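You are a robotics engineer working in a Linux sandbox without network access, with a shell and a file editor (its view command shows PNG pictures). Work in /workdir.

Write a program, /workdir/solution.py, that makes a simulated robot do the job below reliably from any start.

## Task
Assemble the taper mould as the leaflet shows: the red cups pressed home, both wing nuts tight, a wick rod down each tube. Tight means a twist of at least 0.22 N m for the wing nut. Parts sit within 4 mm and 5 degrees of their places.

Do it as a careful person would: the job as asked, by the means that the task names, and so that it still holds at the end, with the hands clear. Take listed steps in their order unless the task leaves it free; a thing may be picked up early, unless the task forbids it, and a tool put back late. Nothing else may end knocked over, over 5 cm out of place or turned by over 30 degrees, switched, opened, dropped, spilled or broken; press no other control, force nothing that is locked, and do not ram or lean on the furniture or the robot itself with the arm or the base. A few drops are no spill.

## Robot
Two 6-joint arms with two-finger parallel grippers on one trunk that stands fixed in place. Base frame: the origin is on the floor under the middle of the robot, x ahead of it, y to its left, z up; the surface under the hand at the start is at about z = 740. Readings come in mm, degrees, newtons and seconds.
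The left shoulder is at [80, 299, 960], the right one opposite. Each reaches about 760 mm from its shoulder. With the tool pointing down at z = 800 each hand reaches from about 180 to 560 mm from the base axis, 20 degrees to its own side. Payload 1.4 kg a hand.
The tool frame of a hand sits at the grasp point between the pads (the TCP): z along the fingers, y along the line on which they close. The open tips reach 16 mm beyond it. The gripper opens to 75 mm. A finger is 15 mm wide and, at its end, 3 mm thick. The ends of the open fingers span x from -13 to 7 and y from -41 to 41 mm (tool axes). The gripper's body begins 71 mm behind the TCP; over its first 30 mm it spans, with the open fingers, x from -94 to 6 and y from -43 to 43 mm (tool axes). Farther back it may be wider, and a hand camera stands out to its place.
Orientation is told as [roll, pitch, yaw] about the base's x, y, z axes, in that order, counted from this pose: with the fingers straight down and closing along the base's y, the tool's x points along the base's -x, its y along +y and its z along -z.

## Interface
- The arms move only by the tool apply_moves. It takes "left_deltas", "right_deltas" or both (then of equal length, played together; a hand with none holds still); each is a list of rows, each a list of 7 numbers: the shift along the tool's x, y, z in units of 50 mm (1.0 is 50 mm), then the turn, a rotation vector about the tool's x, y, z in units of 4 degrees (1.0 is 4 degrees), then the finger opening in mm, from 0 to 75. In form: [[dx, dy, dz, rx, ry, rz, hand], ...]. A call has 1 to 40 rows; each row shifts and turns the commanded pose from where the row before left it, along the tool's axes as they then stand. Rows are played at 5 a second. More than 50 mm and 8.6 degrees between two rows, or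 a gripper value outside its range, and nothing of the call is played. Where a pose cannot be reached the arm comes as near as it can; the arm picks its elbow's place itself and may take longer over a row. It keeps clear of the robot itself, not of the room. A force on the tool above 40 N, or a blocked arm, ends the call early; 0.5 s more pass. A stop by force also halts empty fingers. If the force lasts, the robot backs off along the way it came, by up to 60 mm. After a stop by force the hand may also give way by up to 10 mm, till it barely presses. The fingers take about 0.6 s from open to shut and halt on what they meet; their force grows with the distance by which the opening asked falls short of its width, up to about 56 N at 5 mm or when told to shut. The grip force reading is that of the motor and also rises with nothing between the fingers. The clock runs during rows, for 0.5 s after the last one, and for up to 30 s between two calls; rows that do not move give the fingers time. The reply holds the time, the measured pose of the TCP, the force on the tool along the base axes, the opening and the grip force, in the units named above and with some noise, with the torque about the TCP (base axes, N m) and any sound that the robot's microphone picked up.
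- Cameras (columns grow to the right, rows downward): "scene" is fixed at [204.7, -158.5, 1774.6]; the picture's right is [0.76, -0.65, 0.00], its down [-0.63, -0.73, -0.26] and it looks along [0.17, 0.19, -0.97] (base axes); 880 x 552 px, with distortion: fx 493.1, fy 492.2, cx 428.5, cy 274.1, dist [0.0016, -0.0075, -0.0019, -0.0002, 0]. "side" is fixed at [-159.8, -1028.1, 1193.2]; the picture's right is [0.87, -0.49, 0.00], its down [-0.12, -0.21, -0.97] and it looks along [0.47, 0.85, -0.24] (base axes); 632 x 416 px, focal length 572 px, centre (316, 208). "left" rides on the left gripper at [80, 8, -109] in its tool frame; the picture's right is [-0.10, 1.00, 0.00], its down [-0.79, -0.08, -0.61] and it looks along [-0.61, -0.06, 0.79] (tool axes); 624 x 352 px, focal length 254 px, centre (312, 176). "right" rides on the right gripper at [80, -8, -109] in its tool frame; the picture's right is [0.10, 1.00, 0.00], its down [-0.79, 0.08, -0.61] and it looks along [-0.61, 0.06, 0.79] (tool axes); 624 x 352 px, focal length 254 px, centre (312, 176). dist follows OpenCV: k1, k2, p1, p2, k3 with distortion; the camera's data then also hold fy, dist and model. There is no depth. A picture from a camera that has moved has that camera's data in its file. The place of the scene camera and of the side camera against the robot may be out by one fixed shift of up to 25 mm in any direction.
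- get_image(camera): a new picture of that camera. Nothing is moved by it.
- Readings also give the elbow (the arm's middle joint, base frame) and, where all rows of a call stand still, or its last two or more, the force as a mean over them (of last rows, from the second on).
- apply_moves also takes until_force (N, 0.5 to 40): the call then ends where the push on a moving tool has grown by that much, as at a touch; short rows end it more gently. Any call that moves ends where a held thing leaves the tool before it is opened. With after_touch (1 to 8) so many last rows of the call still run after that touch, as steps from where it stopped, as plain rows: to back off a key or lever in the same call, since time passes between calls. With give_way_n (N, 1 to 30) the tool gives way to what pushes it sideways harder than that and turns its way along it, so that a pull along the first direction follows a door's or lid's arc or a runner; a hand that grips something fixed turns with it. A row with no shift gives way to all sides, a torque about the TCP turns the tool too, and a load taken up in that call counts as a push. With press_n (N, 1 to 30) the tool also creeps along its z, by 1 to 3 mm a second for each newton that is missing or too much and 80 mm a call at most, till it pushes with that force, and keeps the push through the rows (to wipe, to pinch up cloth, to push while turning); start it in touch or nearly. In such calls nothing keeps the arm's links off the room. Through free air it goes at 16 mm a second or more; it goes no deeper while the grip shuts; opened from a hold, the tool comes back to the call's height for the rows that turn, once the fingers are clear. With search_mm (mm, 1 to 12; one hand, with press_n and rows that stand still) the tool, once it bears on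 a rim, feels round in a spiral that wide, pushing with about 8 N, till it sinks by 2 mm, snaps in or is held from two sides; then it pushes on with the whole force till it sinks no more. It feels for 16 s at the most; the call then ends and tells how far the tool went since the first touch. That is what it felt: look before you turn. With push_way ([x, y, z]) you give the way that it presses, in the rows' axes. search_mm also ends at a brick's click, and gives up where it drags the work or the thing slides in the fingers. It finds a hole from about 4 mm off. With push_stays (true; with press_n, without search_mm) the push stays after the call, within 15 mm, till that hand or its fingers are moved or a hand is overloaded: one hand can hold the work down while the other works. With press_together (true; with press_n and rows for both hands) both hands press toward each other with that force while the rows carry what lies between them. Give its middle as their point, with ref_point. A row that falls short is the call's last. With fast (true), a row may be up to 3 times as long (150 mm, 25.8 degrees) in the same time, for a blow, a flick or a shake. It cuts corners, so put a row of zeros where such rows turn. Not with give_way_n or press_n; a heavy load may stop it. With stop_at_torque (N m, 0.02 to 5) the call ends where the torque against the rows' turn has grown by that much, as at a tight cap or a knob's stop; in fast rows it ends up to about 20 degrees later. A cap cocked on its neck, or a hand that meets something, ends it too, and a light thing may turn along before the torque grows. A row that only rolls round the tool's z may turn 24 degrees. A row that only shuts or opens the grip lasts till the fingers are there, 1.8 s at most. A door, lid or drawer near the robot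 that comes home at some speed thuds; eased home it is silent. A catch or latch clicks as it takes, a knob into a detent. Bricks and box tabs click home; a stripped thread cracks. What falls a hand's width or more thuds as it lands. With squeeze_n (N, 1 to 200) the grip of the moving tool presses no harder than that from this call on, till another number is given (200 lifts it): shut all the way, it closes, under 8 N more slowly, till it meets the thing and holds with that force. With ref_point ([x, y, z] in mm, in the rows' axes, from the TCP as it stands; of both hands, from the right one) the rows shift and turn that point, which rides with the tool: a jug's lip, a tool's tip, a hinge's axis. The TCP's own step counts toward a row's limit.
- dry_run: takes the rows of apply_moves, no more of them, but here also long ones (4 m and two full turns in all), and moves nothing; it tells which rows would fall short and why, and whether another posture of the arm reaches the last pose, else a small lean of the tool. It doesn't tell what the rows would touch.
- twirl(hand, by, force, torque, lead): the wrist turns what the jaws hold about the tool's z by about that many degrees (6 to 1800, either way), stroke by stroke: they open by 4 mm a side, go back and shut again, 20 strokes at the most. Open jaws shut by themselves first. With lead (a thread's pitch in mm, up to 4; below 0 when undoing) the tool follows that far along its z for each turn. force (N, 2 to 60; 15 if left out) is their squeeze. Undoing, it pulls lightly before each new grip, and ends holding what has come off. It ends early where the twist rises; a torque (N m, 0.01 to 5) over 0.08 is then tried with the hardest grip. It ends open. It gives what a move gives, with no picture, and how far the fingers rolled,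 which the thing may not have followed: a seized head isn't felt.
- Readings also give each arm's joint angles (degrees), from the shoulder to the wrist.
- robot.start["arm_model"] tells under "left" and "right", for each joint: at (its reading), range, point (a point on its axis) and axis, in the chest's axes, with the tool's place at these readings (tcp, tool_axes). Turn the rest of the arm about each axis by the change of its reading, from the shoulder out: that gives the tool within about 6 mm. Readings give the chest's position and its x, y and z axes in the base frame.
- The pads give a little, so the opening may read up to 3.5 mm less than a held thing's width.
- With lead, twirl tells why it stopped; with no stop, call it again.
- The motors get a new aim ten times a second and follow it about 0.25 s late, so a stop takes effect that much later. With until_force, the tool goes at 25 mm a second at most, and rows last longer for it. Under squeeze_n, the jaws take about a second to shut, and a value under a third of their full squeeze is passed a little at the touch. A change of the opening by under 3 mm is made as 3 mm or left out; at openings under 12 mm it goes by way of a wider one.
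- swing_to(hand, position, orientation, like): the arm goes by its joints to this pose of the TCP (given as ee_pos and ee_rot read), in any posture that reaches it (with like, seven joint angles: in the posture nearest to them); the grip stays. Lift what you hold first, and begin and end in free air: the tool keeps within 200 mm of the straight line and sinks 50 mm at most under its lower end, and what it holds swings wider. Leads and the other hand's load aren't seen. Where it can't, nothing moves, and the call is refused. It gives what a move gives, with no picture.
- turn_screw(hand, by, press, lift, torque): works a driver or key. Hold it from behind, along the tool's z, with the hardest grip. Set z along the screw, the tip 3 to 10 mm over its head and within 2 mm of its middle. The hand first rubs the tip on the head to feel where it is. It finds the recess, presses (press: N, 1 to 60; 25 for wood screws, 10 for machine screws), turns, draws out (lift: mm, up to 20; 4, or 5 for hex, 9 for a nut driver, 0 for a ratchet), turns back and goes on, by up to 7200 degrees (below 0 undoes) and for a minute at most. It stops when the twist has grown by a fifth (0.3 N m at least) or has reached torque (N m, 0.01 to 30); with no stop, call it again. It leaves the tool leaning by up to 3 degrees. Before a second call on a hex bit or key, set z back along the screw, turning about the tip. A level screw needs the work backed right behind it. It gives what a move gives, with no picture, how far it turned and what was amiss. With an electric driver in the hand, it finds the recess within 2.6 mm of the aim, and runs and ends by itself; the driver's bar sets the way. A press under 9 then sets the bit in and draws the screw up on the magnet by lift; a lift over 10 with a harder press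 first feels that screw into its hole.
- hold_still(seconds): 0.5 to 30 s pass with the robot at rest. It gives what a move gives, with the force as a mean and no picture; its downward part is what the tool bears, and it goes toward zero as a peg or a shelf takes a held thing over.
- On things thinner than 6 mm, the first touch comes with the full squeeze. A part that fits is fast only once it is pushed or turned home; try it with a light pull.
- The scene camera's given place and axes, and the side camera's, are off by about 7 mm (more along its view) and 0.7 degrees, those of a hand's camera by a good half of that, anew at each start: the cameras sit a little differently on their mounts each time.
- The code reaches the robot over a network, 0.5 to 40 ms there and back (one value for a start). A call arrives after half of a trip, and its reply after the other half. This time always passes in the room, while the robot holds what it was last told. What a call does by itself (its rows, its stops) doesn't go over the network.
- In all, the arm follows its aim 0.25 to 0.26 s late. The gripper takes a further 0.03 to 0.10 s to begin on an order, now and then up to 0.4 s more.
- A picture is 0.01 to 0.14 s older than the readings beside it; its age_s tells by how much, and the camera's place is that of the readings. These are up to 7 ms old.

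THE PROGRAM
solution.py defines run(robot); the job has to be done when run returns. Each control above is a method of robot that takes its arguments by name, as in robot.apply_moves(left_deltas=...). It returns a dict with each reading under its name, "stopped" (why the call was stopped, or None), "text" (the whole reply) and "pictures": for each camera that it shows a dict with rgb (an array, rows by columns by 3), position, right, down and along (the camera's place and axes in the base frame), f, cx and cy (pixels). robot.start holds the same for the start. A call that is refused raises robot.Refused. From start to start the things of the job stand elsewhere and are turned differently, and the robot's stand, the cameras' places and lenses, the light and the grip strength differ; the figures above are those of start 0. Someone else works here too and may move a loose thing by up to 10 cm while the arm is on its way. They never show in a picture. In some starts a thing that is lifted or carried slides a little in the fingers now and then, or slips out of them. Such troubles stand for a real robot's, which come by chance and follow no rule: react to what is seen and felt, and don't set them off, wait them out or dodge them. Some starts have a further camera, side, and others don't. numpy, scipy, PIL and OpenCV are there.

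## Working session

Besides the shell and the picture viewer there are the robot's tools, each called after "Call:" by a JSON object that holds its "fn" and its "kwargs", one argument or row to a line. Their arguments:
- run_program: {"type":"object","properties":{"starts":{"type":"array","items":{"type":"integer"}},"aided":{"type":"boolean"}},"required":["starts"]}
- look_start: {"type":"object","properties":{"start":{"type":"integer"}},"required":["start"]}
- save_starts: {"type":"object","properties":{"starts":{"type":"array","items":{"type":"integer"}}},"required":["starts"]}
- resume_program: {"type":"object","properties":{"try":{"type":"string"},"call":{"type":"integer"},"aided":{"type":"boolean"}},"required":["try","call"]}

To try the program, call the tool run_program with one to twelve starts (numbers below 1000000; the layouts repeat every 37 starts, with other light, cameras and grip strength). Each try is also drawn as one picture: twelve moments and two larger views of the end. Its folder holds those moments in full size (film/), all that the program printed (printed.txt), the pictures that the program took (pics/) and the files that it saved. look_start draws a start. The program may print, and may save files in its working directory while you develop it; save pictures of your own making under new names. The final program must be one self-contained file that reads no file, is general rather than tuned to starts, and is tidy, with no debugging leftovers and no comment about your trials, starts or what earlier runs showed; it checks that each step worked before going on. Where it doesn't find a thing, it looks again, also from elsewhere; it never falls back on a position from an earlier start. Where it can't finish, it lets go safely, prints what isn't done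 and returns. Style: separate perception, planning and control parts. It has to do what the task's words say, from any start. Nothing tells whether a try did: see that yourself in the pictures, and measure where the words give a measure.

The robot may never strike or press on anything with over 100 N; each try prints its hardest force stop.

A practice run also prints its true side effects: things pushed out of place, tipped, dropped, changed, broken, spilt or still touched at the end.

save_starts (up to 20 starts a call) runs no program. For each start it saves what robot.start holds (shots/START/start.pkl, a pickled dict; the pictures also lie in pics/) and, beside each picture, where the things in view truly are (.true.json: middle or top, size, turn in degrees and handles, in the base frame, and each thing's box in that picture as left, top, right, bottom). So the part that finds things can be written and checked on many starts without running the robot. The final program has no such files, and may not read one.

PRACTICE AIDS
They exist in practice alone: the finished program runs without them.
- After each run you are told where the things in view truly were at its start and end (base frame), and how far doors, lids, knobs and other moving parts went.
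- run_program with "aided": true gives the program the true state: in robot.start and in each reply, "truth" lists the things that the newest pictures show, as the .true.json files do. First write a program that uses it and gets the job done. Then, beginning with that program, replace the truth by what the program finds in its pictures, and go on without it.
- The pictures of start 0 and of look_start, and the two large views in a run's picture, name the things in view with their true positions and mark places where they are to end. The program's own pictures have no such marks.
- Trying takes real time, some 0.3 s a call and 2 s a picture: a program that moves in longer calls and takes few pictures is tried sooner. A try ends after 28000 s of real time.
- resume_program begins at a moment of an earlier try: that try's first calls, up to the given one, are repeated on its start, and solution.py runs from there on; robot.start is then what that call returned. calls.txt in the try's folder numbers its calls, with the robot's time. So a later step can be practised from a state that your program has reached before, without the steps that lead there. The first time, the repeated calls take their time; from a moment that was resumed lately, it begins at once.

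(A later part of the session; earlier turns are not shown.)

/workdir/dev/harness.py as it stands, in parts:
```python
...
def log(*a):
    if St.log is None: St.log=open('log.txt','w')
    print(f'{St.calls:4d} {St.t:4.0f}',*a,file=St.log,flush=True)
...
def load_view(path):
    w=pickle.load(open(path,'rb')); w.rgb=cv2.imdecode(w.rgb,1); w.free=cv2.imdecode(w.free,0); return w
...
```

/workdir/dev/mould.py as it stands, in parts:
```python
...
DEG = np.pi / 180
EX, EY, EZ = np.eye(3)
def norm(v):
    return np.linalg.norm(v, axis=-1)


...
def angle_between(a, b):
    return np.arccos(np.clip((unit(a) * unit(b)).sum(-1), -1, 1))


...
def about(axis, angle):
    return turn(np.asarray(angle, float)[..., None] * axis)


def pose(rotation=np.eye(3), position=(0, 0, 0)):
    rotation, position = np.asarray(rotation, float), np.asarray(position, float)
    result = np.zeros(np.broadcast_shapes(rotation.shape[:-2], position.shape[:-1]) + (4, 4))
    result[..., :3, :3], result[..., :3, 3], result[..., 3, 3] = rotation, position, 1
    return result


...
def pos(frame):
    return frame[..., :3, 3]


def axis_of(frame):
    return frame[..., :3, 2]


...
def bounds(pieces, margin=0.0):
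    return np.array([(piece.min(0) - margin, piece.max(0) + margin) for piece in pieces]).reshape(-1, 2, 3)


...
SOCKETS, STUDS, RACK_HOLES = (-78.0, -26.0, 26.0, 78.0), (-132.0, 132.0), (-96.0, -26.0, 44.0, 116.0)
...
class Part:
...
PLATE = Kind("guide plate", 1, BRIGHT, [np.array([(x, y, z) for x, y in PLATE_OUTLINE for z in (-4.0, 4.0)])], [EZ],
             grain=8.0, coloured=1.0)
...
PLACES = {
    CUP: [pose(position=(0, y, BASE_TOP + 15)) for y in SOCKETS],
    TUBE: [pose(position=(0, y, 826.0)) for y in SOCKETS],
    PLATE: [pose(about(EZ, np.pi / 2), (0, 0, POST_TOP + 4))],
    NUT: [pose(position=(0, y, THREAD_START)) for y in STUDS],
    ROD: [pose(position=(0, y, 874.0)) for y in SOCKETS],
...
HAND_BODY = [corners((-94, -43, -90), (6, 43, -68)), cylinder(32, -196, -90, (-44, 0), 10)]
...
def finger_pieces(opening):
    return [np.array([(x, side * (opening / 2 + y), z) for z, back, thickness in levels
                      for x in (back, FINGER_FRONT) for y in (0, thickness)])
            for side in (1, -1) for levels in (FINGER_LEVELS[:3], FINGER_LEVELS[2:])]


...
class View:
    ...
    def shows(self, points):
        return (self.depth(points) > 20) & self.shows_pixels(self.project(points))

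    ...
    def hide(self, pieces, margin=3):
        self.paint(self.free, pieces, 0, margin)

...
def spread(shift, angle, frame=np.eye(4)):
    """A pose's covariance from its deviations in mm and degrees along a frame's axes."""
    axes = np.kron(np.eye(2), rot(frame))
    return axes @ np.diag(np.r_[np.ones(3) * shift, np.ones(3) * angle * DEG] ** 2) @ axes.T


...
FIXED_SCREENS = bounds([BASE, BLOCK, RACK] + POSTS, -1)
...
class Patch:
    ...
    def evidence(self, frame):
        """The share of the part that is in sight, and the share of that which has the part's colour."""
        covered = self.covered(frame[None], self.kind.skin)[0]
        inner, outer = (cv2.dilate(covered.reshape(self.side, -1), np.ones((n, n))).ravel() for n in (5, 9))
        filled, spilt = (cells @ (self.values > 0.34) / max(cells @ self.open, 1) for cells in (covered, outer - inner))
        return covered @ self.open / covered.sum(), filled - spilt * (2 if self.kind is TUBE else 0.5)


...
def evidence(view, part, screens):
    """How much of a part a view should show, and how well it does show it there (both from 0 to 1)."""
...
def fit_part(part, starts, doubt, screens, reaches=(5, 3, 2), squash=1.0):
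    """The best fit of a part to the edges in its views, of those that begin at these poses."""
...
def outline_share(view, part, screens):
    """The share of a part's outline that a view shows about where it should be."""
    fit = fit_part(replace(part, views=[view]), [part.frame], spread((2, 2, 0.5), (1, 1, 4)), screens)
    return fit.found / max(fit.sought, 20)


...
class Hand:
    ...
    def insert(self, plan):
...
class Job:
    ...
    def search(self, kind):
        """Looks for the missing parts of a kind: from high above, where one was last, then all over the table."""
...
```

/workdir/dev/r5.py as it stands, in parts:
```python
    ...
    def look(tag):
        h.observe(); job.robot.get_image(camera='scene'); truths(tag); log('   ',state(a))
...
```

```bash
cd /workdir/dev; cat src/f_parts.py
```

```text
# ======================================================================================================
# Perception: the parts
# ======================================================================================================

WORK_AREA, SEARCH_AREA = np.array([(-250, -480), (250, 480)]), np.array([(-290, -600), (350, 600)])
LEAFLET = np.r_[corners((-2, -210, 0), (4, 210, 297)), [(230, -215, 107), (230, 215, 107)]]  # with its rear flap
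TUBE_RIM, CUP_BORE = 11.1, 13.3
WIRE = np.outer(np.arange(-18, -102, -3.0), EZ)


def mat_colour(view):
    """The mat's log colour in this view; None if too little of it shows."""
    points, signs = colour_marks()
    points = points[(signs > 0) & view.shows(points)]
    return np.median(np.log(view.sample(view.rgb, view.project(points)) + 12.0), 0) if len(points) > 25 else None


def likeness(view, colour):
    """For each pixel, from -50 to 100, how well it, set against the mat, has the colour of a kind of part."""
    if not view.likenesses:
        tints = cv2.GaussianBlur(np.log(view.rgb + np.float32(12)), (0, 0), 0.7) - np.float32(view.mat_colour)
        red, yellow, light = tints[..., 0] - tints[..., 1], tints[..., 1] - tints[..., 2], tints[..., 2]
        metal = np.min([(light - 0.25) / 2, 0.34 - red, 0.05 - yellow, 0.3 + yellow], 0)
        brass = np.minimum(yellow - 0.33, 0.75 - red)
        margins = {RED: red - 0.66, BRASS: brass, BLUE: -0.3 - yellow, BRIGHT: metal,
                   MIRROR: np.min([0.42 - red, 0.11 - yellow, 0.3 + yellow], 0)}
        view.likenesses = {key: np.clip(margin * 1500, -50, 100).astype(np.int8) for key, margin in margins.items()}
    return view.likenesses[colour]


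def find_leaflet(view):
    """The leaflet that leans behind the board, as a list of pieces."""
    x, y, yaw = grid(np.arange(175, 280, 5.0), np.arange(-200, 201, 8.0), np.arange(-16, 17, 4) * DEG)
    frames = pose(about(EZ, yaw) @ about(EY, 25 * DEG), np.c_[x, y, np.full(len(x), TABLE_TOP)])
    along, up = grid(np.r_[-230, -218, np.linspace(-202, 202, 13), 218, 230], [-20, -8, 8, 20, 50, 80])
    points = carry(frames, np.c_[np.minimum(up, 0), along, np.maximum(up, 0)])
    signs = np.where((abs(along) < 210) & (up > 0), 1, -1)
    scores = (view.sample(likeness(view, BRIGHT), view.project(points)) > 0) * view.shows(points) @ signs
    return [carry(frames[scores.argmax()], LEAFLET)] if scores.max() > 0.3 * (signs > 0).sum() else []


def ground(points):
    """The height of what a part would lie on at these points."""
    height = np.full(points.shape[:-1], TABLE_TOP, np.float32)
    x, y = points[..., 0], points[..., 1]
    for low, high in bounds([BOARD, BASE, BLOCK, RACK] + RESTS):
        if x.max() > low[0] and x.min() < high[0] and y.max() > low[1] and y.min() < high[1]:
            inset = np.minimum(np.minimum(x - low[0], high[0] - x), np.minimum(y - low[1], high[1] - y))
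            height = np.maximum(height, np.minimum(high[2], low[2] + 40 * (inset - 1.5)))
    return height


def lowered(kind, frames):
    """The poses, raised or lowered till the part touches the ground."""
    points = carry(frames, kind.wires)
    return shifted(frames, (ground(points) - points[..., 2]).max(-1)[..., None] * EZ)


def level_around(kind, middle):
    ring = middle + (kind.radius + 4) * heading(np.arange(12) * np.pi / 6)
    return np.ptp(ground(np.r_[ring, (ring + middle) / 2])) < 1


class Patch:
    """The part of a picture round a place, in coarse cells, for trying many poses of a part at once."""

    def __init__(self, view, kind, middle, screens):
        self.view, self.kind = view, kind
        self.side = 2 * int((1.2 * kind.radius + 10) / kind.grain)
        self.cell = kind.grain * view.scale(middle)
        self.origin = view.project(middle) - self.cell * self.side / 2
        pixels = self.origin + self.cell * (np.stack(grid(*[np.arange(self.side)] * 2), 1) + 0.5)
        points = pos(view.camera) + view.ray(pixels) * view.depth(middle)
        near = screens[(screens[:, 0] < points.max(0) + 250).all(1) & (screens[:, 1] > points.min(0) - 250).all(1)]
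        self.open = (view.shows_pixels(pixels) & ~view.behind(points, near)).astype(np.float32)
        values = view.sample(likeness(view, MIRROR if kind is TUBE else kind.colour), pixels) / np.float32(100)
        if kind is TUBE:
            light = np.log(view.sample(view.rgb, pixels)[:, 2] + np.float32(12)).reshape(self.side, -1)
            ridge = cv2.morphologyEx(light, cv2.MORPH_TOPHAT, cv2.getStructuringElement(cv2.MORPH_ELLIPSE, (13, 13)))
            values = np.clip(np.minimum(values, 8 * (ridge.ravel() - 0.2)), -0.5, 1)
        self.values = values * self.open
        self.weight = np.clip(self.cell / 2, 0.2, 2)

    def covered(self, frames, points):
        to_camera = (invert(self.view.camera) @ frames).astype(np.float32)
        seen = carry(to_camera, points)
        shift = self.view.centre - self.origin + self.view.lens_shift_at(self.origin)
        cells = (seen[..., :2] / np.maximum(seen[..., 2:], 1) * np.float32(self.view.focal / self.cell)
                 + np.float32(shift / self.cell))
        cells = np.clip(cells, 0, self.side - 1).astype(np.int32)
        covered = np.zeros((len(frames), self.side ** 2), np.float32)
        covered[np.arange(len(frames))[:, None], cells[..., 0] * self.side + cells[..., 1]] = 1
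        return covered

    def scores(self, frames):
        batches = np.array_split(frames, len(frames) // 100 + 1)
        return np.concatenate([self.covered(batch, self.kind.skin) @ self.values for batch in batches])

    def evidence(self, frame):
        """The share of the part that is in sight, and the share of that which has the part's colour."""
        covered = self.covered(frame[None], self.kind.skin)[0]
        inner, outer = (cv2.dilate(covered.reshape(self.side, -1), np.ones((n, n))).ravel() for n in (5, 9))
        filled, spilt = (cells @ (self.values > 0.34) / max(cells @ self.open, 1) for cells in (covered, outer - inner))
        return covered @ self.open / covered.sum(), filled - spilt * (2 if self.kind is TUBE else 0.5)


def rim_evidence(view, centres, screens=None, axes=np.eye(3)):
    """For tube rims at these centres: the share in sight, and how well a thin bright ring shows there."""
    spokes = heading(np.arange(16) * np.pi / 8) @ axes.T
    light = view.cue(BRIGHT)
    rings = [centres[:, None] + radius * spokes for radius in (TUBE_RIM, TUBE_RIM - 4, TUBE_RIM + 4)]
    rim, inner, outer = (cv2.remap(light, view.project(ring).astype(np.float32), None, cv2.INTER_LINEAR)
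                         for ring in rings)
    seen = view.shows(rings[0]) & view.shows(rings[2]) & (unit(pos(view.camera) - rings[0]) @ axes[:, 2] > 0.5)
    if screens is not None:
        seen &= ~view.behind(rings[0].reshape(-1, 3), screens).reshape(seen.shape)
    ridge = np.clip((rim - np.maximum(inner, outer)) / 0.2, -0.5, 1)
    ridge[view.sample(likeness(view, RED), view.project(rings[0])) > 0] = 0
    return seen.mean(1), 1.2 * (ridge * seen).sum(1) / np.maximum(seen.sum(1), 1)


def wire_evidence(view, frames):
    """For poses of a rod: how many mm of its wire are in sight, and along how many a thin brass line shows."""
    points, brass = carry(frames, WIRE), view.cue(BRASS, 0.7)
    pixels, scales = view.project(points), view.scale(points)
    steps = np.gradient(pixels, axis=-2)
    across = unit(steps[..., ::-1] * (1, -1) + 1e-9) * (2 * scales + 2)[..., None]
    left, middle, right = (view.sample(brass, pixels + side * across) for side in (-1, 0, 1))
    lengths = norm(steps) / scales * view.shows(points)
    return lengths.sum(-1), (lengths * np.clip((middle - np.maximum(left, right)) / 0.15, 0, 1)).sum(-1)


def standing_tubes(view):
    """Poses at which a view shows the rim of a tube that stands on the mat, the clearest first."""
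    top = MAT_TOP + 82
    light = view.cue(BRIGHT)
    ridges = (cv2.morphologyEx(light, cv2.MORPH_TOPHAT, np.ones((3 + 2 * int(2 * view.scale(top * EZ)),) * 2)) > 0.15)
    x, y = grid(np.arange(-170, 190, 1.5), np.arange(-400, 400, 1.5))
    floor, shape = np.c_[x, y, np.full(len(x), top)], (len(np.unique(x)), -1)
    marked = (view.sample(ridges, view.project(floor)) & view.shows(floor)).reshape(shape).astype(np.float32)
    ring = (abs(norm(np.stack(np.mgrid[-9:10, -9:10], -1)) * 1.5 - TUBE_RIM) < 1.0).astype(np.float32)
    votes = cv2.filter2D(marked, -1, ring / ring.sum()).ravel()
    centres = floor[np.argsort(-votes)[:min(4000, (votes > 0.25).sum())]]
    frames = []
    if len(centres):
        share, quality = rim_evidence(view, centres)
        quality = quality * (share > 0.75)
        while quality.max() > 0.5 and len(frames) < 8:
            best = centres[quality.argmax()]
            frames.append(pose(position=best - 41 * EZ))
            quality[norm(centres - best) < 20] = 0
    return frames


def racked_rod(x, yaw=np.pi / 2):
    return pose(about(EZ, yaw), (x, RACK[:, 1].mean(), MAT_TOP - ROD.vertices[:, 2].min()))


def resting_plate():
    return pose(about(EZ, np.pi / 2), np.concatenate(RESTS).mean(0) * (1, 0, 0) + (RESTS[0][:, 2].max() + 4) * EZ)


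def standing_rods(view):
    """The poses that suit a view best for rods in the holes of the rack."""
    frames = []
    for x in RACK_HOLES:
        turned = racked_rod(x, np.arange(0, 180, 10) * DEG)
        if view.shows(pos(turned[0])):
            frames.append(turned[Patch(view, ROD, pos(turned[0]), FIXED_SCREENS).scores(turned).argmax()])
    return frames


def stands(part, kind):
    return part.kind is kind and part.tilt < 25 * DEG


def evidence(view, part, screens):
    """How much of a part a view should show, and how well it does show it there (both from 0 to 1)."""
    if view.depth(part.middle) < 50 or norm(view.project(part.middle) - view.centre) > norm(view.size):
        return 0.0, 0.0
    findings = [] if stands(part, TUBE) else [Patch(view, part.kind, part.middle, screens).evidence(part.frame)]
    if part.kind is TUBE:
        end = part.frame @ pose(about(EX, np.pi * (axis_of(part.frame) @ (pos(view.camera) - part.middle) < 0)))
        x, y = grid(*[np.arange(-2, 2.1, 1.0)] * 2)
        share, quality = rim_evidence(view, carry(end, np.c_[x, y, np.full(len(x), 41)]), screens, rot(end))
        findings.append((share.mean(), quality.max()))
    return max(findings, key=lambda finding: (finding[0] > 0.5) * (finding[1] + 9))


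def blobs(view, kind, known, area):
    """The middle pixels of the patches of a kind's colour that no known piece explains, the largest first."""
    mask = view.paint(((likeness(view, kind.colour) > 0) & (view.free > 0)).astype(np.uint8), known, 0, 2)
    if view.scale(MAT_TOP * EZ + pos(view.camera) * (1, 1, 0)) > 0.8:
        mask = cv2.morphologyEx(mask, cv2.MORPH_OPEN, np.ones((3, 3)))
    _, _, stats, pixels = cv2.connectedComponentsWithStats(mask)
    places = view.at_height(pixels, MAT_TOP + 10)
    sizes = stats[:, cv2.CC_STAT_AREA] / view.scale(places) ** 2 / (len(kind.skin) * (0.7 * kind.grain) ** 2 / 4)
    inside = ((places[:, :2] > area[0]) & (places[:, :2] < area[1])).all(1)
    order = [i for i in np.argsort(-np.minimum(sizes, 1)) if i and inside[i] and 0.12 < sizes[i] < 6]
    return pixels[order[:8]]


def attitudes(kind, rests, any_way):
    """Orientations to try for a part: as it rests on level ground, or leaning in any way."""
    yaws = about(EZ, np.arange(0, 360, 15 if kind is not PLATE else 5) * DEG)
    resting = np.concatenate([yaws @ swing(up, EZ) for up in rests])
    if kind is PLATE:
        return np.concatenate(resting @ about(EX, np.arange(0, 91, 30)[:, None] * DEG))
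    if not any_way:
        return resting
    yaw, tilt, spin = grid(np.arange(0, 360, 24) * DEG, np.arange(25, 160, 22) * DEG,
                           np.arange(0, 1 if kind.round else 180, 22.5) * DEG)
    return np.r_[resting, about(EZ, yaw) @ about(EX, tilt) @ about(EZ, spin)]


def nearest_rest(kind, frames):
    """For each pose, the direction that would point up if the part settled, in the board's frame."""
    ups = rot(frames)[..., 2, :]
    rests = np.r_[kind.rests, np.array(kind.rests) * (-1, -1, 1 if kind in (NUT, ROD) else -1)]
    rests = rests + 0 * ups[..., None, :]
    if kind.round:
        rests[..., 1, :] = unit(ups * (1, 1, 0) + 1e-6 * EX)
    nearest = np.take_along_axis(rests, (rests * ups[..., None, :]).sum(-1).argmax(-1)[..., None, None], -2)
    return (rot(frames) @ np.swapaxes(nearest, -1, -2))[..., 0]


def unrest(kind, frames):
    return angle_between(nearest_rest(kind, frames), EZ)


def levelled(kind, frame):
    middle, rotation = carry(frame, kind.middle), swing(nearest_rest(kind, frame), EZ) @ rot(frame)
    return pose(rotation, middle - rotation @ kind.middle)


def hollowness(view, frames):
    """For the end of a cup that faces the camera: how much darker it is inside its rim, and how well it shows.

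    The latter is negative where that end is the one that should be closed.
    """
    facing = (unit(pos(view.camera) - pos(frames)) * axis_of(frames)).sum(-1)
    end = 15 * np.sign(facing)[:, None, None] * axis_of(frames)[:, None]
    spokes = heading(np.arange(16) * np.pi / 8)
    rim, bore = (carry(frames, ring) + end for ring in (14.3 * spokes, np.r_[10.5 * spokes, 6 * spokes[::2]]))
    seen = (view.shows(rim) & (view.sample(likeness(view, RED), view.project(rim)) > 0)).mean(1)
    rim, bore = (np.log(view.sample(view.rgb, view.project(ring))[..., 0] + 12.0) for ring in (rim, bore))
    step = np.percentile(rim, 30, axis=1) - np.percentile(bore, 15, axis=1)
    return np.clip(step / 0.5, 0, 1), np.sign(facing) * np.clip((abs(facing) - 0.25) / 0.3, 0, 1) * seen ** 2


def onto_ray(kind, rotations, eye, ray):
    """The poses with these orientations in which a part touches the ground and has its middle on a ray."""
    frames = lowered(kind, pose(rotations, eye + ray * (MAT_TOP + 5 - eye[2]) / ray[2]))
    for _ in range(2):
        middles = carry(frames, kind.middle)
        frames = lowered(kind, shifted(frames, eye + ray * ((middles[:, 2] - eye[2]) / ray[2])[:, None] - middles))
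    return frames


def search_rod(views, eye, ray, screens):
    """The pose of a fallen rod with its flag on a ray. The wire tells which way it lies or leans."""
    def rate_wires(frames):
        findings = [wire_evidence(view, frames) for view in views]
        return sum(patch.weight * (found - 0.3 * sought) for patch, (sought, found) in zip(patches, findings))

    def rate(frames):
        scores = rate_wires(frames) + sum(patch.weight * patch.scores(frames) for patch in patches) / 2
        ends = carry(frames, ROD.body), carry(frames, WIRE)
        airborne = sum((points[..., 2] - ground(points)).min(-1) for points in ends)
        return scores - abs(scores) * 0.02 * np.clip(airborne - 3, 0, 10)

    def rods(yaw, tilt, spin):
        return onto_ray(ROD, about(EZ, yaw * DEG) @ about(EX, tilt * DEG) @ about(EZ, spin * DEG), eye, ray)

    patches = [Patch(view, ROD, pos(rods(*np.array([[0], [90], [0]]))[0]), screens) for view in views]
    angles = np.stack(grid(np.arange(0, 360, 2.0), np.arange(66, 140, 4.0), (0, 90)))
    angles = angles[:, np.argsort(-rate_wires(rods(*angles)))[:60]]
    for steps in (grid([0], [0], range(0, 180, 30)), grid((-1, 0, 1), (-2, 0, 2), (-15, 0, 15))):
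        angles = (angles[:, :, None] + np.array(steps)[:, None]).reshape(3, -1)
        angles = angles[:, np.argsort(-rate(rods(*angles)))[:12]]
    return rods(*angles)[0]


def search_pose(kind, views, eye, ray, screens, random, rests=None):
    """The pose, on the ground and near a ray, at which a part suits the colours in the views best.

    With rests, only poses in which one of these directions of the part points up are tried.
    """
    def rate(frames):
        scores = sum(patch.weight * patch.scores(frames) for patch in patches)
        for patch in patches * (kind is CUP):
            step, shown = hollowness(patch.view, frames)
            scores += 20 * patch.weight * step * np.maximum(shown, 0) * (axis_of(frames)[:, 2] > 0.5)
        middles = carry(frames, kind.middle)
        unlikely = 0.08 * np.minimum(unrest(kind, frames) / (12 * DEG), 1) + 0.01 * (middles[:, 2] - ground(middles))
        return scores - abs(scores) * unlikely

    if kind is ROD:
        return search_rod(views, eye, ray, screens)
    rough = eye + ray * (MAT_TOP + 5 - eye[2]) / ray[2]
    any_way = rests is None and (kind is NUT or (kind is CUP and not level_around(kind, rough)))
    rests = kind.rests[kind is TUBE:] if rests is None else rests
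    frames = onto_ray(kind, attitudes(kind, rests, any_way), eye, ray)
    middle = np.median(carry(frames, kind.middle), 0)
    patches = [Patch(view, kind, middle, screens) for view in views]
    scores = rate(frames)
    for size in (1.0, 0.8, 0.6, 0.4, 0.25):
        kept = np.argsort(-scores)[:int(4 + 20 * size ** 2)]
        parents = frames[np.resize(kept, 120)]
        steps = random.normal(size=(120, 6)) * size * np.r_[4, 4, 0, np.full(3, min(10, 220 / kind.radius) * DEG)]
        steps[:, 3:5] *= any_way * (random.random((120, 1)) < 0.6)
        children = nudged(parents, steps)
        children = shifted(children, steps[:, :3] + carry(parents, kind.middle) - carry(children, kind.middle))
        children = lowered(kind, children)
        frames, scores = np.r_[frames[kept], children], np.r_[scores[kept], rate(children)]
    return frames[scores.argmax()]


def turn_top_up(part):
    """Makes the open end of a cup, or the upper end of a tube, its top."""
    votes = axis_of(part.frame)[2] + 0.1
    if part.kind is CUP:
        findings = [(*hollowness(view, part.frame[None]), view.scale(part.middle)) for view in part.views]
        seen = sum((2 * step[0] - 1) * shown[0] * scale ** 2 for step, shown, scale in findings)
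        votes = 1e-3 * votes + (seen if abs(seen) > part.assurance else part.assurance)
        part.assurance = min(abs(votes), 1.0)
    part.frame = part.frame @ pose(about(EX, np.pi * (part.kind.round and votes < 0)))


def part_edges(view, kind, frame):
    """The edges that a part with this pose shows in a view."""
    pieces = [carry(frame, piece) for piece in kind.pieces]
    end = np.sign(axis_of(frame) @ (pos(view.camera) - pos(frame)))
    upper = frame if end > 0 else frame @ pose(about(EX, np.pi))
    facing = abs(unit(pos(view.camera) - carry(upper, kind.vertices[:, 2].max() * EZ)) @ axis_of(frame)) > 0.3
    edges = [silhouette_edges(view, pieces[:kind.stout], MIRROR if kind is TUBE else kind.colour)]
    if kind is CUP and end > 0 and facing:
        edges.append(moved_edges(frame, circle_edges(15 * EZ, CUP_BORE, HOLE_IN_WOOD)))
    if kind is TUBE and facing:
        rims = np.r_[circle_edges(41 * EZ, 12, BRIGHT, 32), circle_edges(41 * EZ, 10.2, -np.array(BRIGHT), 32)]
        edges = edges * int(abs(axis_of(frame)[2]) < 0.5) + [moved_edges(upper, rims)]
    if kind is ROD and axis_of(frame)[2] < 0.9:
        edges.append(silhouette_edges(view, pieces[2:], BRASS, 5.0))
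    if kind is PLATE:
        holes = [circle_edges((x, 0, 4), 13.3, DARK) for x in SOCKETS]
        edges.append(moved_edges(upper, np.concatenate(holes)))
    return np.concatenate(edges)


def fit_part(part, starts, doubt, screens, reaches=(5, 3, 2), squash=1.0):
    """The best fit of a part to the edges in its views, of those that begin at these poses."""
    def outline(view, frame):
        edges = part_edges(view, part.kind, frame)
        edges[:, 0, 1] *= squash
        in_socket = (edges[:, 0, 2] < BLOCK_TOP) & (part.place is not None)
        return edges[~view.behind(edges[:, 0], screens) & ~in_socket]

    fits = [fit_pose(part.views, outline, start, doubt, reaches) for start in starts]
    return max(fits, key=lambda fit: 3 * fit.found - fit.sought)


def fit_lying_tube(part, frames, screens):
    """Shifts a lying tube from these poses, along itself and across, to where its edges suit best.

    Its colour tells little, as it mirrors what lies round it.
    """
    def best(frames, across, along):
        sides = unit(np.cross(axis_of(frames), EZ))
        starts = shifted(frames, along[:, None, None] * axis_of(frames) + across[:, None, None] * sides)
        starts = lowered(TUBE, starts.reshape(-1, 4, 4))
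        return fit_part(part, starts, spread((5, 5, 0.3), (0.2, 0.2, 10)), screens, (9, 4, 2)).frame[None]

    frames = best(np.array(frames), *grid([-7, 0, 7], [-18, 0, 18]))
    frames = best(frames, *grid([0], np.arange(-30, 31, 6)))
    return best(frames, *grid([-4, 0, 4], [-4, 0, 4]))[0]


def fit_fallen_plate(part, screens):
    """The best fit of the guide plate at any roll round its length, near where its first view shows it."""
    def best(starts):
        return fit_part(part, lowered(PLATE, starts), spread(6, 6), screens, (9, 5, 3, 2))

    eye, level = pos(part.views[0].camera), about(EZ, yaw_of(part.frame))
    rolled = onto_ray(PLATE, level @ about(EX, np.arange(-75, 91, 15) * DEG), eye, part.middle - eye)
    fit = best(np.concatenate([shifted(rolled, across * level[:, 1]) for across in (-10, -5, 0, 5, 10)]))
    fit = best(fit.frame @ pose(position=np.outer(np.arange(-16, 17, 4), EX)))
    fit.frame = fit.frame @ pose(about(EX, np.pi * (axis_of(fit.frame)[2] < 0)))
    return fit


def aligned(kind, frame, like):
    """Of the poses that look the same for a kind of part, the nearest to another."""
    if kind.round and axis_of(frame) @ axis_of(like) < 0:
        frame = frame @ pose(about(EX, np.pi))
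    if kind.round:
        return pose(swing(axis_of(like), axis_of(frame)) @ rot(like), pos(frame))
    return frame @ pose(about(EZ, np.pi * (frame[:3, 0] @ like[:3, 0] < 0)))


def outline_share(view, part, screens):
    """The share of a part's outline that a view shows about where it should be."""
    fit = fit_part(replace(part, views=[view]), [part.frame], spread((2, 2, 0.5), (1, 1, 4)), screens)
    return fit.found / max(fit.sought, 20)


def fit_held(view, seat, kind, frame, opening):
    """The pose of a held part in the tool's frame. It is thought to be the given one, but may have slid or swung."""
    close = copy.copy(view)
    close.camera, close.free = seat, np.ones_like(view.free)
    part, screens = Part(kind, frame, [close]), bounds(finger_pieces(opening) + HAND_BODY)
    doubt, pads = spread((1.2, 0.6, 1.2), (1.0, 2.0, 1.0)), pose(position=(-1, 0, 8))
    squash = min((opening + 1) / np.ptp(CUP.vertices[:, 1]), 1) if kind is CUP else 1
    fit = fit_part(part, [frame], doubt, screens, (6, 3, 2), squash)
    steps = np.array([0] if kind is TUBE else [-1, 0, 1])  # a tube's rim tells too little of its distance
    x, z, swung = grid(4 * steps, 5 * steps, np.arange(-3, 4) * min(250 / kind.radius, 13) * DEG)
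    slid = frame @ pose(position=np.outer(np.arange(-9, 10) * kind.radius / 12, EZ))
    for starts in [slid] * kind.round + [pads @ pose(about(EY, swung), np.c_[x, 0 * x, z]) @ invert(pads) @ frame]:
        if fit.share < 0.45:
            other = fit_part(part, starts, doubt, screens, (6, 3, 2), squash)
            fit = other if other.share > 0.55 and other.found > fit.found + 15 else fit
    return fit
```

```bash
cd /workdir/dev; cat > t100.py <<'EOF'
import sys,glob,re
sys.path.insert(0,'/workdir/dev')
from harness import *
ang=np.array([-6,-4,-2.5,2.5,4,6])*DEG
SK=pose(about(EY,ang),np.outer(abs(ang)*STUDS[1],EZ))
def test(tag,w):
    parts=[Part(k,f,place=p) for k,f,p in w.parts if k is not PLATE]
    screens=np.r_[FIXED_SCREENS,bounds([q for p in parts for q in p.pieces],-1)]
    seated=Part(PLATE,PLACES[PLATE][0],[w],place=0)
    s=outline_share(w,seated,screens)
    c=fit_part(seated,seated.frame@SK,spread((3,3,1.5),10),screens)
    c2=fit_part(seated,seated.frame@SK,spread((1,1,2),1),screens)
    tr=[t for t in w.truth if t[0] is PLATE]
    print(tag,'shows',w.shows(seated.middle),f'seated {s:.2f} cocked {c.share:.2f} {c.found}/{c.sought}',pos(c.frame)-pos(seated.frame),f'{angle_between(axis_of(c.frame),EZ)/DEG:.1f} | {c2.share:.2f}',pos(c2.frame)-pos(seated.frame),'truth',[(t[1][2],t[3]) for t in tr],evidence(w,seated,screens))
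for run in sorted(glob.glob('/workdir/runs/03[579]_start*')):
    L=open(run+'/log.txt').read().split('\n'); last=None
    for i,l in enumerate(L):
        m=re.search(r'look(\d+)',l)
        if m: last=int(m[1])
        if 'confirm guide' in l and any('let go plate' in x for x in L[i-4:i]): test(run[-12:]+f' {last}',load_view(f'{run}/views/{last:03d}.pkl'))
for i in range(4):
    w=load_view(f'/workdir/runs/040_start159/views/{i:03d}.pkl'); test('040',w)
EOF
OMP_NUM_THREADS=1 python3 t100.py
```

```text
035_start148 92 shows True seated 0.71 cocked 0.59 82/138 [ 0.3 -2.   3.1] 12.6 | 0.44 [ 0.  -0.3  3.7] truth [(np.float64(849.0), 0)] (np.float32(0.4409091), np.float32(0.53608245))
035_start149 112 shows True seated 0.57 cocked 0.62 85/138 [-0.1  0.9  2.6] 1.7 | 0.60 [0.2 0.8 0.6] truth [(np.float64(849.0), 0)] (np.float32(0.57641923), np.float32(0.57575756))
035_start150 88 shows True seated 0.74 cocked 0.64 98/153 [0.7 1.9 2.6] 12.5 | 0.47 [0.5 0.9 3.7] truth [(np.float64(849.0), 0)] (np.float32(0.47511312), np.float32(0.6952381))
035_start151 98 shows True seated 0.56 cocked 0.60 80/133 [ 0.7 -0.9  4.1] 19.2 | 0.63 [ 0.2 -0.7  0.7] truth [(np.float64(849.0), 0)] (np.float32(0.47659576), np.float32(0.66964287))
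035_start152 98 shows True seated 0.72 cocked 0.67 92/138 [0.4 0.8 0.7] 0.8 | 0.69 [0.4 0.7 0.3] truth [(np.float64(849.0), 0)] (np.float32(0.56170213), np.float32(0.5681818))
035_start153 84 shows True seated 0.76 cocked 0.50 59/117 [0.1 0.1 3.1] 3.0 | 0.52 [0.2 0.5 2.7] truth [(np.float64(849.0), 0)] (np.float32(0.48292682), np.float32(0.5959596))
035_start154 90 shows True seated 0.71 cocked 0.66 87/132 [-0.2  1.3  4.4] 19.5 | 0.52 [-0.1  0.6  3.3] truth [(np.float64(849.0), 0)] (np.float32(0.5221675), np.float32(0.6792453))
035_start155 90 shows True seated 0.75 cocked 0.55 77/139 [-0.3 -0.4  3.3] 16.0 | 0.46 [-0.2 -0.2  2.6] truth [(np.float64(849.0), 0)] (np.float32(0.46534654), np.float32(0.5577091))
035_start156 104 shows True seated 0.75 cocked 0.52 63/121 [-0.1  1.3  4.3] 2.4 | 0.51 [-0.1  0.9  4.5] truth [(np.float64(849.0), 0)] (np.float32(0.44607842), np.float32(0.6703297))
035_start157 93 shows True seated 0.58 cocked 0.49 64/130 [-0.3 -0.1  8.4] 14.6 | 0.54 [ 0.2 -0.8  2. ] truth [(np.float64(849.0), 0)] (np.float32(0.57522124), np.float32(0.5538462))
035_start158 80 shows True seated 0.68 cocked 0.55 63/114 [ 0.6 -2.8  3.2] 12.2 | 0.42 [ 0.6 -0.4  3.7] truth [(np.float64(849.0), 0)] (np.float32(0.39320388), np.float32(0.362167))
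035_start159 84 shows True seated 0.48 cocked 0.42 47/113 [0.  0.9 3.8] 2.5 | 0.38 [-0.   0.1  4.3] truth [(np.float64(849.0), 0)] (np.float32(0.2904762), np.float32(0.545486))
037_start160 92 shows True seated 0.74 cocked 0.54 73/136 [0.1 0.7 4.4] 6.5 | 0.50 [-0.2  0.6  3.6] truth [(np.float64(849.0), 0)] (np.float32(0.5339806), np.float32(0.6454545))
037_start161 100 shows True seated 0.73 cocked 0.71 92/129 [0.6 0.5 1.2] 0.5 | 0.72 [0.6 0.4 1.2] truth [(np.float64(849.0), 0)] (np.float32(0.47659576), np.float32(0.6875))
037_start162 93 shows True seated 0.73 cocked 0.55 76/138 [-0.1 -1.1  3.2] 5.9 | 0.50 [-0.2 -0.9  3.2] truth [(np.float64(849.0), 0)] (np.float32(0.51476794), np.float32(0.71311474))
037_start163 86 shows True seated 0.72 cocked 0.55 94/172 [ 0.4 -0.1  4. ] 9.2 | 0.48 [0.1 1.  3.5] truth [(np.float64(849.0), 0)] (np.float32(0.43555555), np.float32(0.6020408))
037_start164 82 shows True seated 0.73 cocked 0.67 98/147 [ 0.4 -3.4  2.1] 11.8 | 0.47 [ 0.4 -0.3  2.9] truth [(np.float64(849.0), 0)] (np.float32(0.46363637), np.float32(0.5))
037_start165 87 shows True seated 0.67 cocked 0.71 100/140 [ 0.2 -0.3  4.9] 25.1 | 0.50 [ 0.4 -0.8  3.8] truth [(np.float64(849.0), 0)] (np.float32(0.5521739), np.float32(0.6456693))
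037_start166 91 shows True seated 0.62 cocked 0.74 109/148 [ 0.5 -0.   7.8] 24.7 | 0.60 [-0.1  0.8  0.2] truth [(np.float64(849.0), 0)] (np.float32(0.57575756), np.float32(0.6466165))
037_start167 93 shows True seated 0.77 cocked 0.52 76/145 [ 0.7 -0.1  5. ] 2.6 | 0.49 [0.2 0.2 3.8] truth [(np.float64(849.0), 0)] (np.float32(0.5694444), np.float32(0.6910569))
037_start168 106 shows True seated 0.68 cocked 0.52 77/149 [-0.2  0.1  4.5] 15.7 | 0.52 [ 0.2 -0.9  2.1] truth [(np.float64(849.0), 0)] (np.float32(0.59825325), np.float32(0.620438))
037_start169 94 shows True seated 0.62 cocked 0.32 32/99 [-0.1 -0.3  5. ] 2.8 | 0.33 [ 0.2 -0.6  5.1] truth [(np.float64(849.0), 0)] (np.float32(0.31219512), np.float32(0.3576389))
037_start170 93 shows True seated 0.71 cocked 0.55 93/169 [ 0.5 -1.8  2.7] 9.3 | 0.50 [ 0.4 -0.5  3.2] truth [(np.float64(849.0), 0)] (np.float32(0.5), np.float32(0.5277778))
037_start171 104 shows True seated 0.69 cocked 0.71 95/133 [ 0.4 -0.2  3.8] 22.7 | 0.61 [0.7 1.2 2.1] truth [(np.float64(849.0), 0)] (np.float32(0.5565217), np.float32(0.7109375))
039_start154 121 shows True seated 0.72 cocked 0.51 61/120 [0.1 0.9 4.6] 5.3 | 0.49 [-0.1  0.8  4.6] truth [(np.float64(849.0), 0)] (np.float32(0.5247525), np.float32(0.6981132))
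039_start155 125 shows True seated 0.69 cocked 0.58 86/149 [0.9 0.7 2.9] 10.8 | 0.53 [0.6 0.8 1.8] truth [(np.float64(849.0), 0)] (np.float32(0.59825325), np.float32(0.67153287))
039_start159 181 shows True seated 0.69 cocked 0.59 84/142 [0.4 1.4 3.5] 5.2 | 0.69 [-0.   1.6  1.6] truth [(np.float64(849.0), 180)] (np.float32(0.6666667), np.float32(0.8428571))
039_start160 119 shows True seated 0.76 cocked 0.51 67/132 [0.1 0.5 3.6] 4.8 | 0.50 [-0.2  0.5  4.3] truth [(np.float64(849.0), 0)] (np.float32(0.5365854), np.float32(0.6272727))
039_start169 129 shows True seated 0.72 cocked 0.61 84/138 [-0.1 -1.9  2.3] 8.8 | 0.61 [-0.1 -1.9  0.7] truth [(np.float64(849.0), 0)] (np.float32(0.58215964), np.float32(0.5967742))
039_start183 120 shows True seated 0.75 cocked 0.59 73/124 [-0.2  3.   2.9] 13.5 | 0.46 [-0.3  0.7  3.9] truth [(np.float64(849.0), 0)] (np.float32(0.44878048), np.float32(0.65217394))
040 shows False seated 0.00 cocked 0.00 0/0 [ 0.   0.  13.8] 6.0 | 0.00 [ 0.   0.  13.8] truth [(np.float64(859.0), 4)] (np.float32(0.0), np.float32(0.0))
040 shows False seated 0.00 cocked 0.00 0/0 [ 0.   0.  13.8] 6.0 | 0.00 [ 0.   0.  13.8] truth [(np.float64(858.0), 4)] (np.float32(0.0), np.float32(0.0))
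040 shows False seated 0.00 cocked 0.00 0/0 [ 0.   0.  13.8] 6.0 | 0.00 [ 0.   0.  13.8] truth [(np.float64(858.0), 4)] (np.float32(0.0), np.float32(0.0))
040 shows False seated 0.00 cocked 0.00 0/0 [0.  0.  9.2] 4.0 | 0.00 [0.  0.  9.2] truth [(np.float64(849.0), 0)] (np.float32(0.0), np.float32(0.0))
```

```bash
cd /workdir/dev; python3 - <<'EOF'
s=open('t100.py').read()
s=s[:s.index("for run in sorted")]+'''
def unmask(w):
    cam=w.camera; w.free=np.ones_like(w.free); w.camera=w.seat; w.hide(finger_pieces(w.width),5); w.hide(HAND_BODY,16); w.camera=cam; return w
for i in range(4):
    test('040',unmask(load_view(f'/workdir/runs/040_start159/views/{i:03d}.pkl')))
for run in sorted(glob.glob('/workdir/runs/03[579]_start*')):
    for l in open(run+'/log.txt'):
        m=re.search(r'look(\\d+).*held plate \\[(.*?)\\].*err \\[(.*?)\\]',l)
        if m:
            p=np.array(m[2].split(),float)-np.array(m[3].split(),float)
            if norm(p[:2])<4 and 851<p[2]<873: test(run[-12:]+' '+m[1],unmask(load_view(f'{run}/views/{int(m[1]):03d}.pkl')))
'''
open('t101.py','w').write(s)
EOF
OMP_NUM_THREADS=1 python3 t101.py; for r in /workdir/runs/03[579]_start*; do echo $r $(awk '/TAKE.*plate/{f=1} /TAKE.*nut/{f=0} f&&/stirred/{printf "%s:%s ", $4,$5} f&&/INTERR/{printf "| %s ", $8 $9 $10}' $r/log.txt); done | cut -c15-250
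```

```text
040 shows True seated 0.33 cocked 0.66 77/117 [ 0.3 -1.9  8.8] 4.0 | 0.64 [ 0.3 -1.9  8.8] truth [(np.float64(859.0), 4)] (np.float32(0.5120773), np.float32(0.6792453))
040 shows True seated 0.24 cocked 0.65 70/108 [-0.1 -0.2  8.7] 3.9 | 0.65 [-0.1 -0.3  8.8] truth [(np.float64(858.0), 4)] (np.float32(0.50961536), np.float32(0.6509434))
040 shows True seated 0.31 cocked 0.66 77/116 [ 0.1 -1.5  8.5] 3.9 | 0.67 [ 0.1 -1.5  8.4] truth [(np.float64(858.0), 4)] (np.float32(0.507109), np.float32(0.6728972))
040 shows True seated 0.54 cocked 0.56 68/122 [-0.2  1.5  3.5] 17.0 | 0.43 [-0.   0.1  3.5] truth [(np.float64(849.0), 0)] (np.float32(0.51428574), np.float32(0.6018519))
037_start171 103 shows True seated 0.46 cocked 0.53 48/90 [ 0.1 -0.4  6.9] 19.6 | 0.44 [0.  1.4 6.5] truth [(np.float64(853.0), 1)] (np.float32(0.4366812), np.float32(0.51))
039_start155 124 shows True seated 0.43 cocked 0.47 47/99 [ 0.1 -2.  10.7] 3.5 | 0.45 [ 0.  -1.8 10.6] truth [(np.float64(852.0), 6)] (np.float32(0.50454545), np.float32(0.5855856))
039_start159 180 shows True seated 0.40 cocked 0.49 41/84 [ 0.3 -0.1  4.6] 2.2 | 0.49 [ 0.2 -0.2  4.6] truth [(np.float64(853.0), 179)] (np.float32(0.5148515), np.float32(0.71153843))
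035_start148 2.0:20.9
035_start149
035_start150 2.0:18.2
035_start151 2.0:25.5 3.0:22.7 4.5:18.8 2.0:12.1 3.0:8.3 4.5:3.5
035_start152
035_start153 2.0:18.7
035_start154
035_start155
035_start156
035_start157 2.0:13.3
035_start158 2.0:17.8
035_start159
037_start160
037_start161 2.0:14.1
037_start162
037_start163 2.0:21.6
037_start164 2.0:23.2 3.0:20.9 2.0:7.4 3.0:1.6
037_start165 2.0:0.8
037_start166
037_start167
037_start168
037_start169 2.0:24.7
037_start170 2.0:24.1 2.0:3.5
037_start171
039_start154 | purpose. | purpose. | purpose. 2.0:14.0 3.0:8.0
039_start155 | purpose. | purpose. | purpose.
039_start159 | purpose. | purpose. | purpose. 2.0:10.0 3.0:9.4 4.5:9.2 6.0:9.6 | platedoesn'tgo | inthehand's | inthehand's | inthehand's | inthehand's | isn'tinits | isn'twhereit | isn'twhereit | isn'twhereit | isn'twhereit | isn'twher
039_start160 | purpose. | purpose. | purpose.
039_start163 | purpose. | purpose. | purpose. | isn'tinits | isn'tinits | inthehand's | topressthe | topressthe | topressthe | topressthe | topressthe | topressthe | topressthe | topressthe | topressthe | topressthe | topressthe | topre
039_start168 | purpose. | purpose. | purpose. | totakea | totakea | totakea | totakea | totakea | totakea | totakea | totakea | totakea | totakea | totakea | totakea | totakea | totakea | totakea | totakea | totakea | totakea | totakea 
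039_start169 | purpose. | purpose. | purpose.
039_start183 | purpose. | purpose. | purpose.
```

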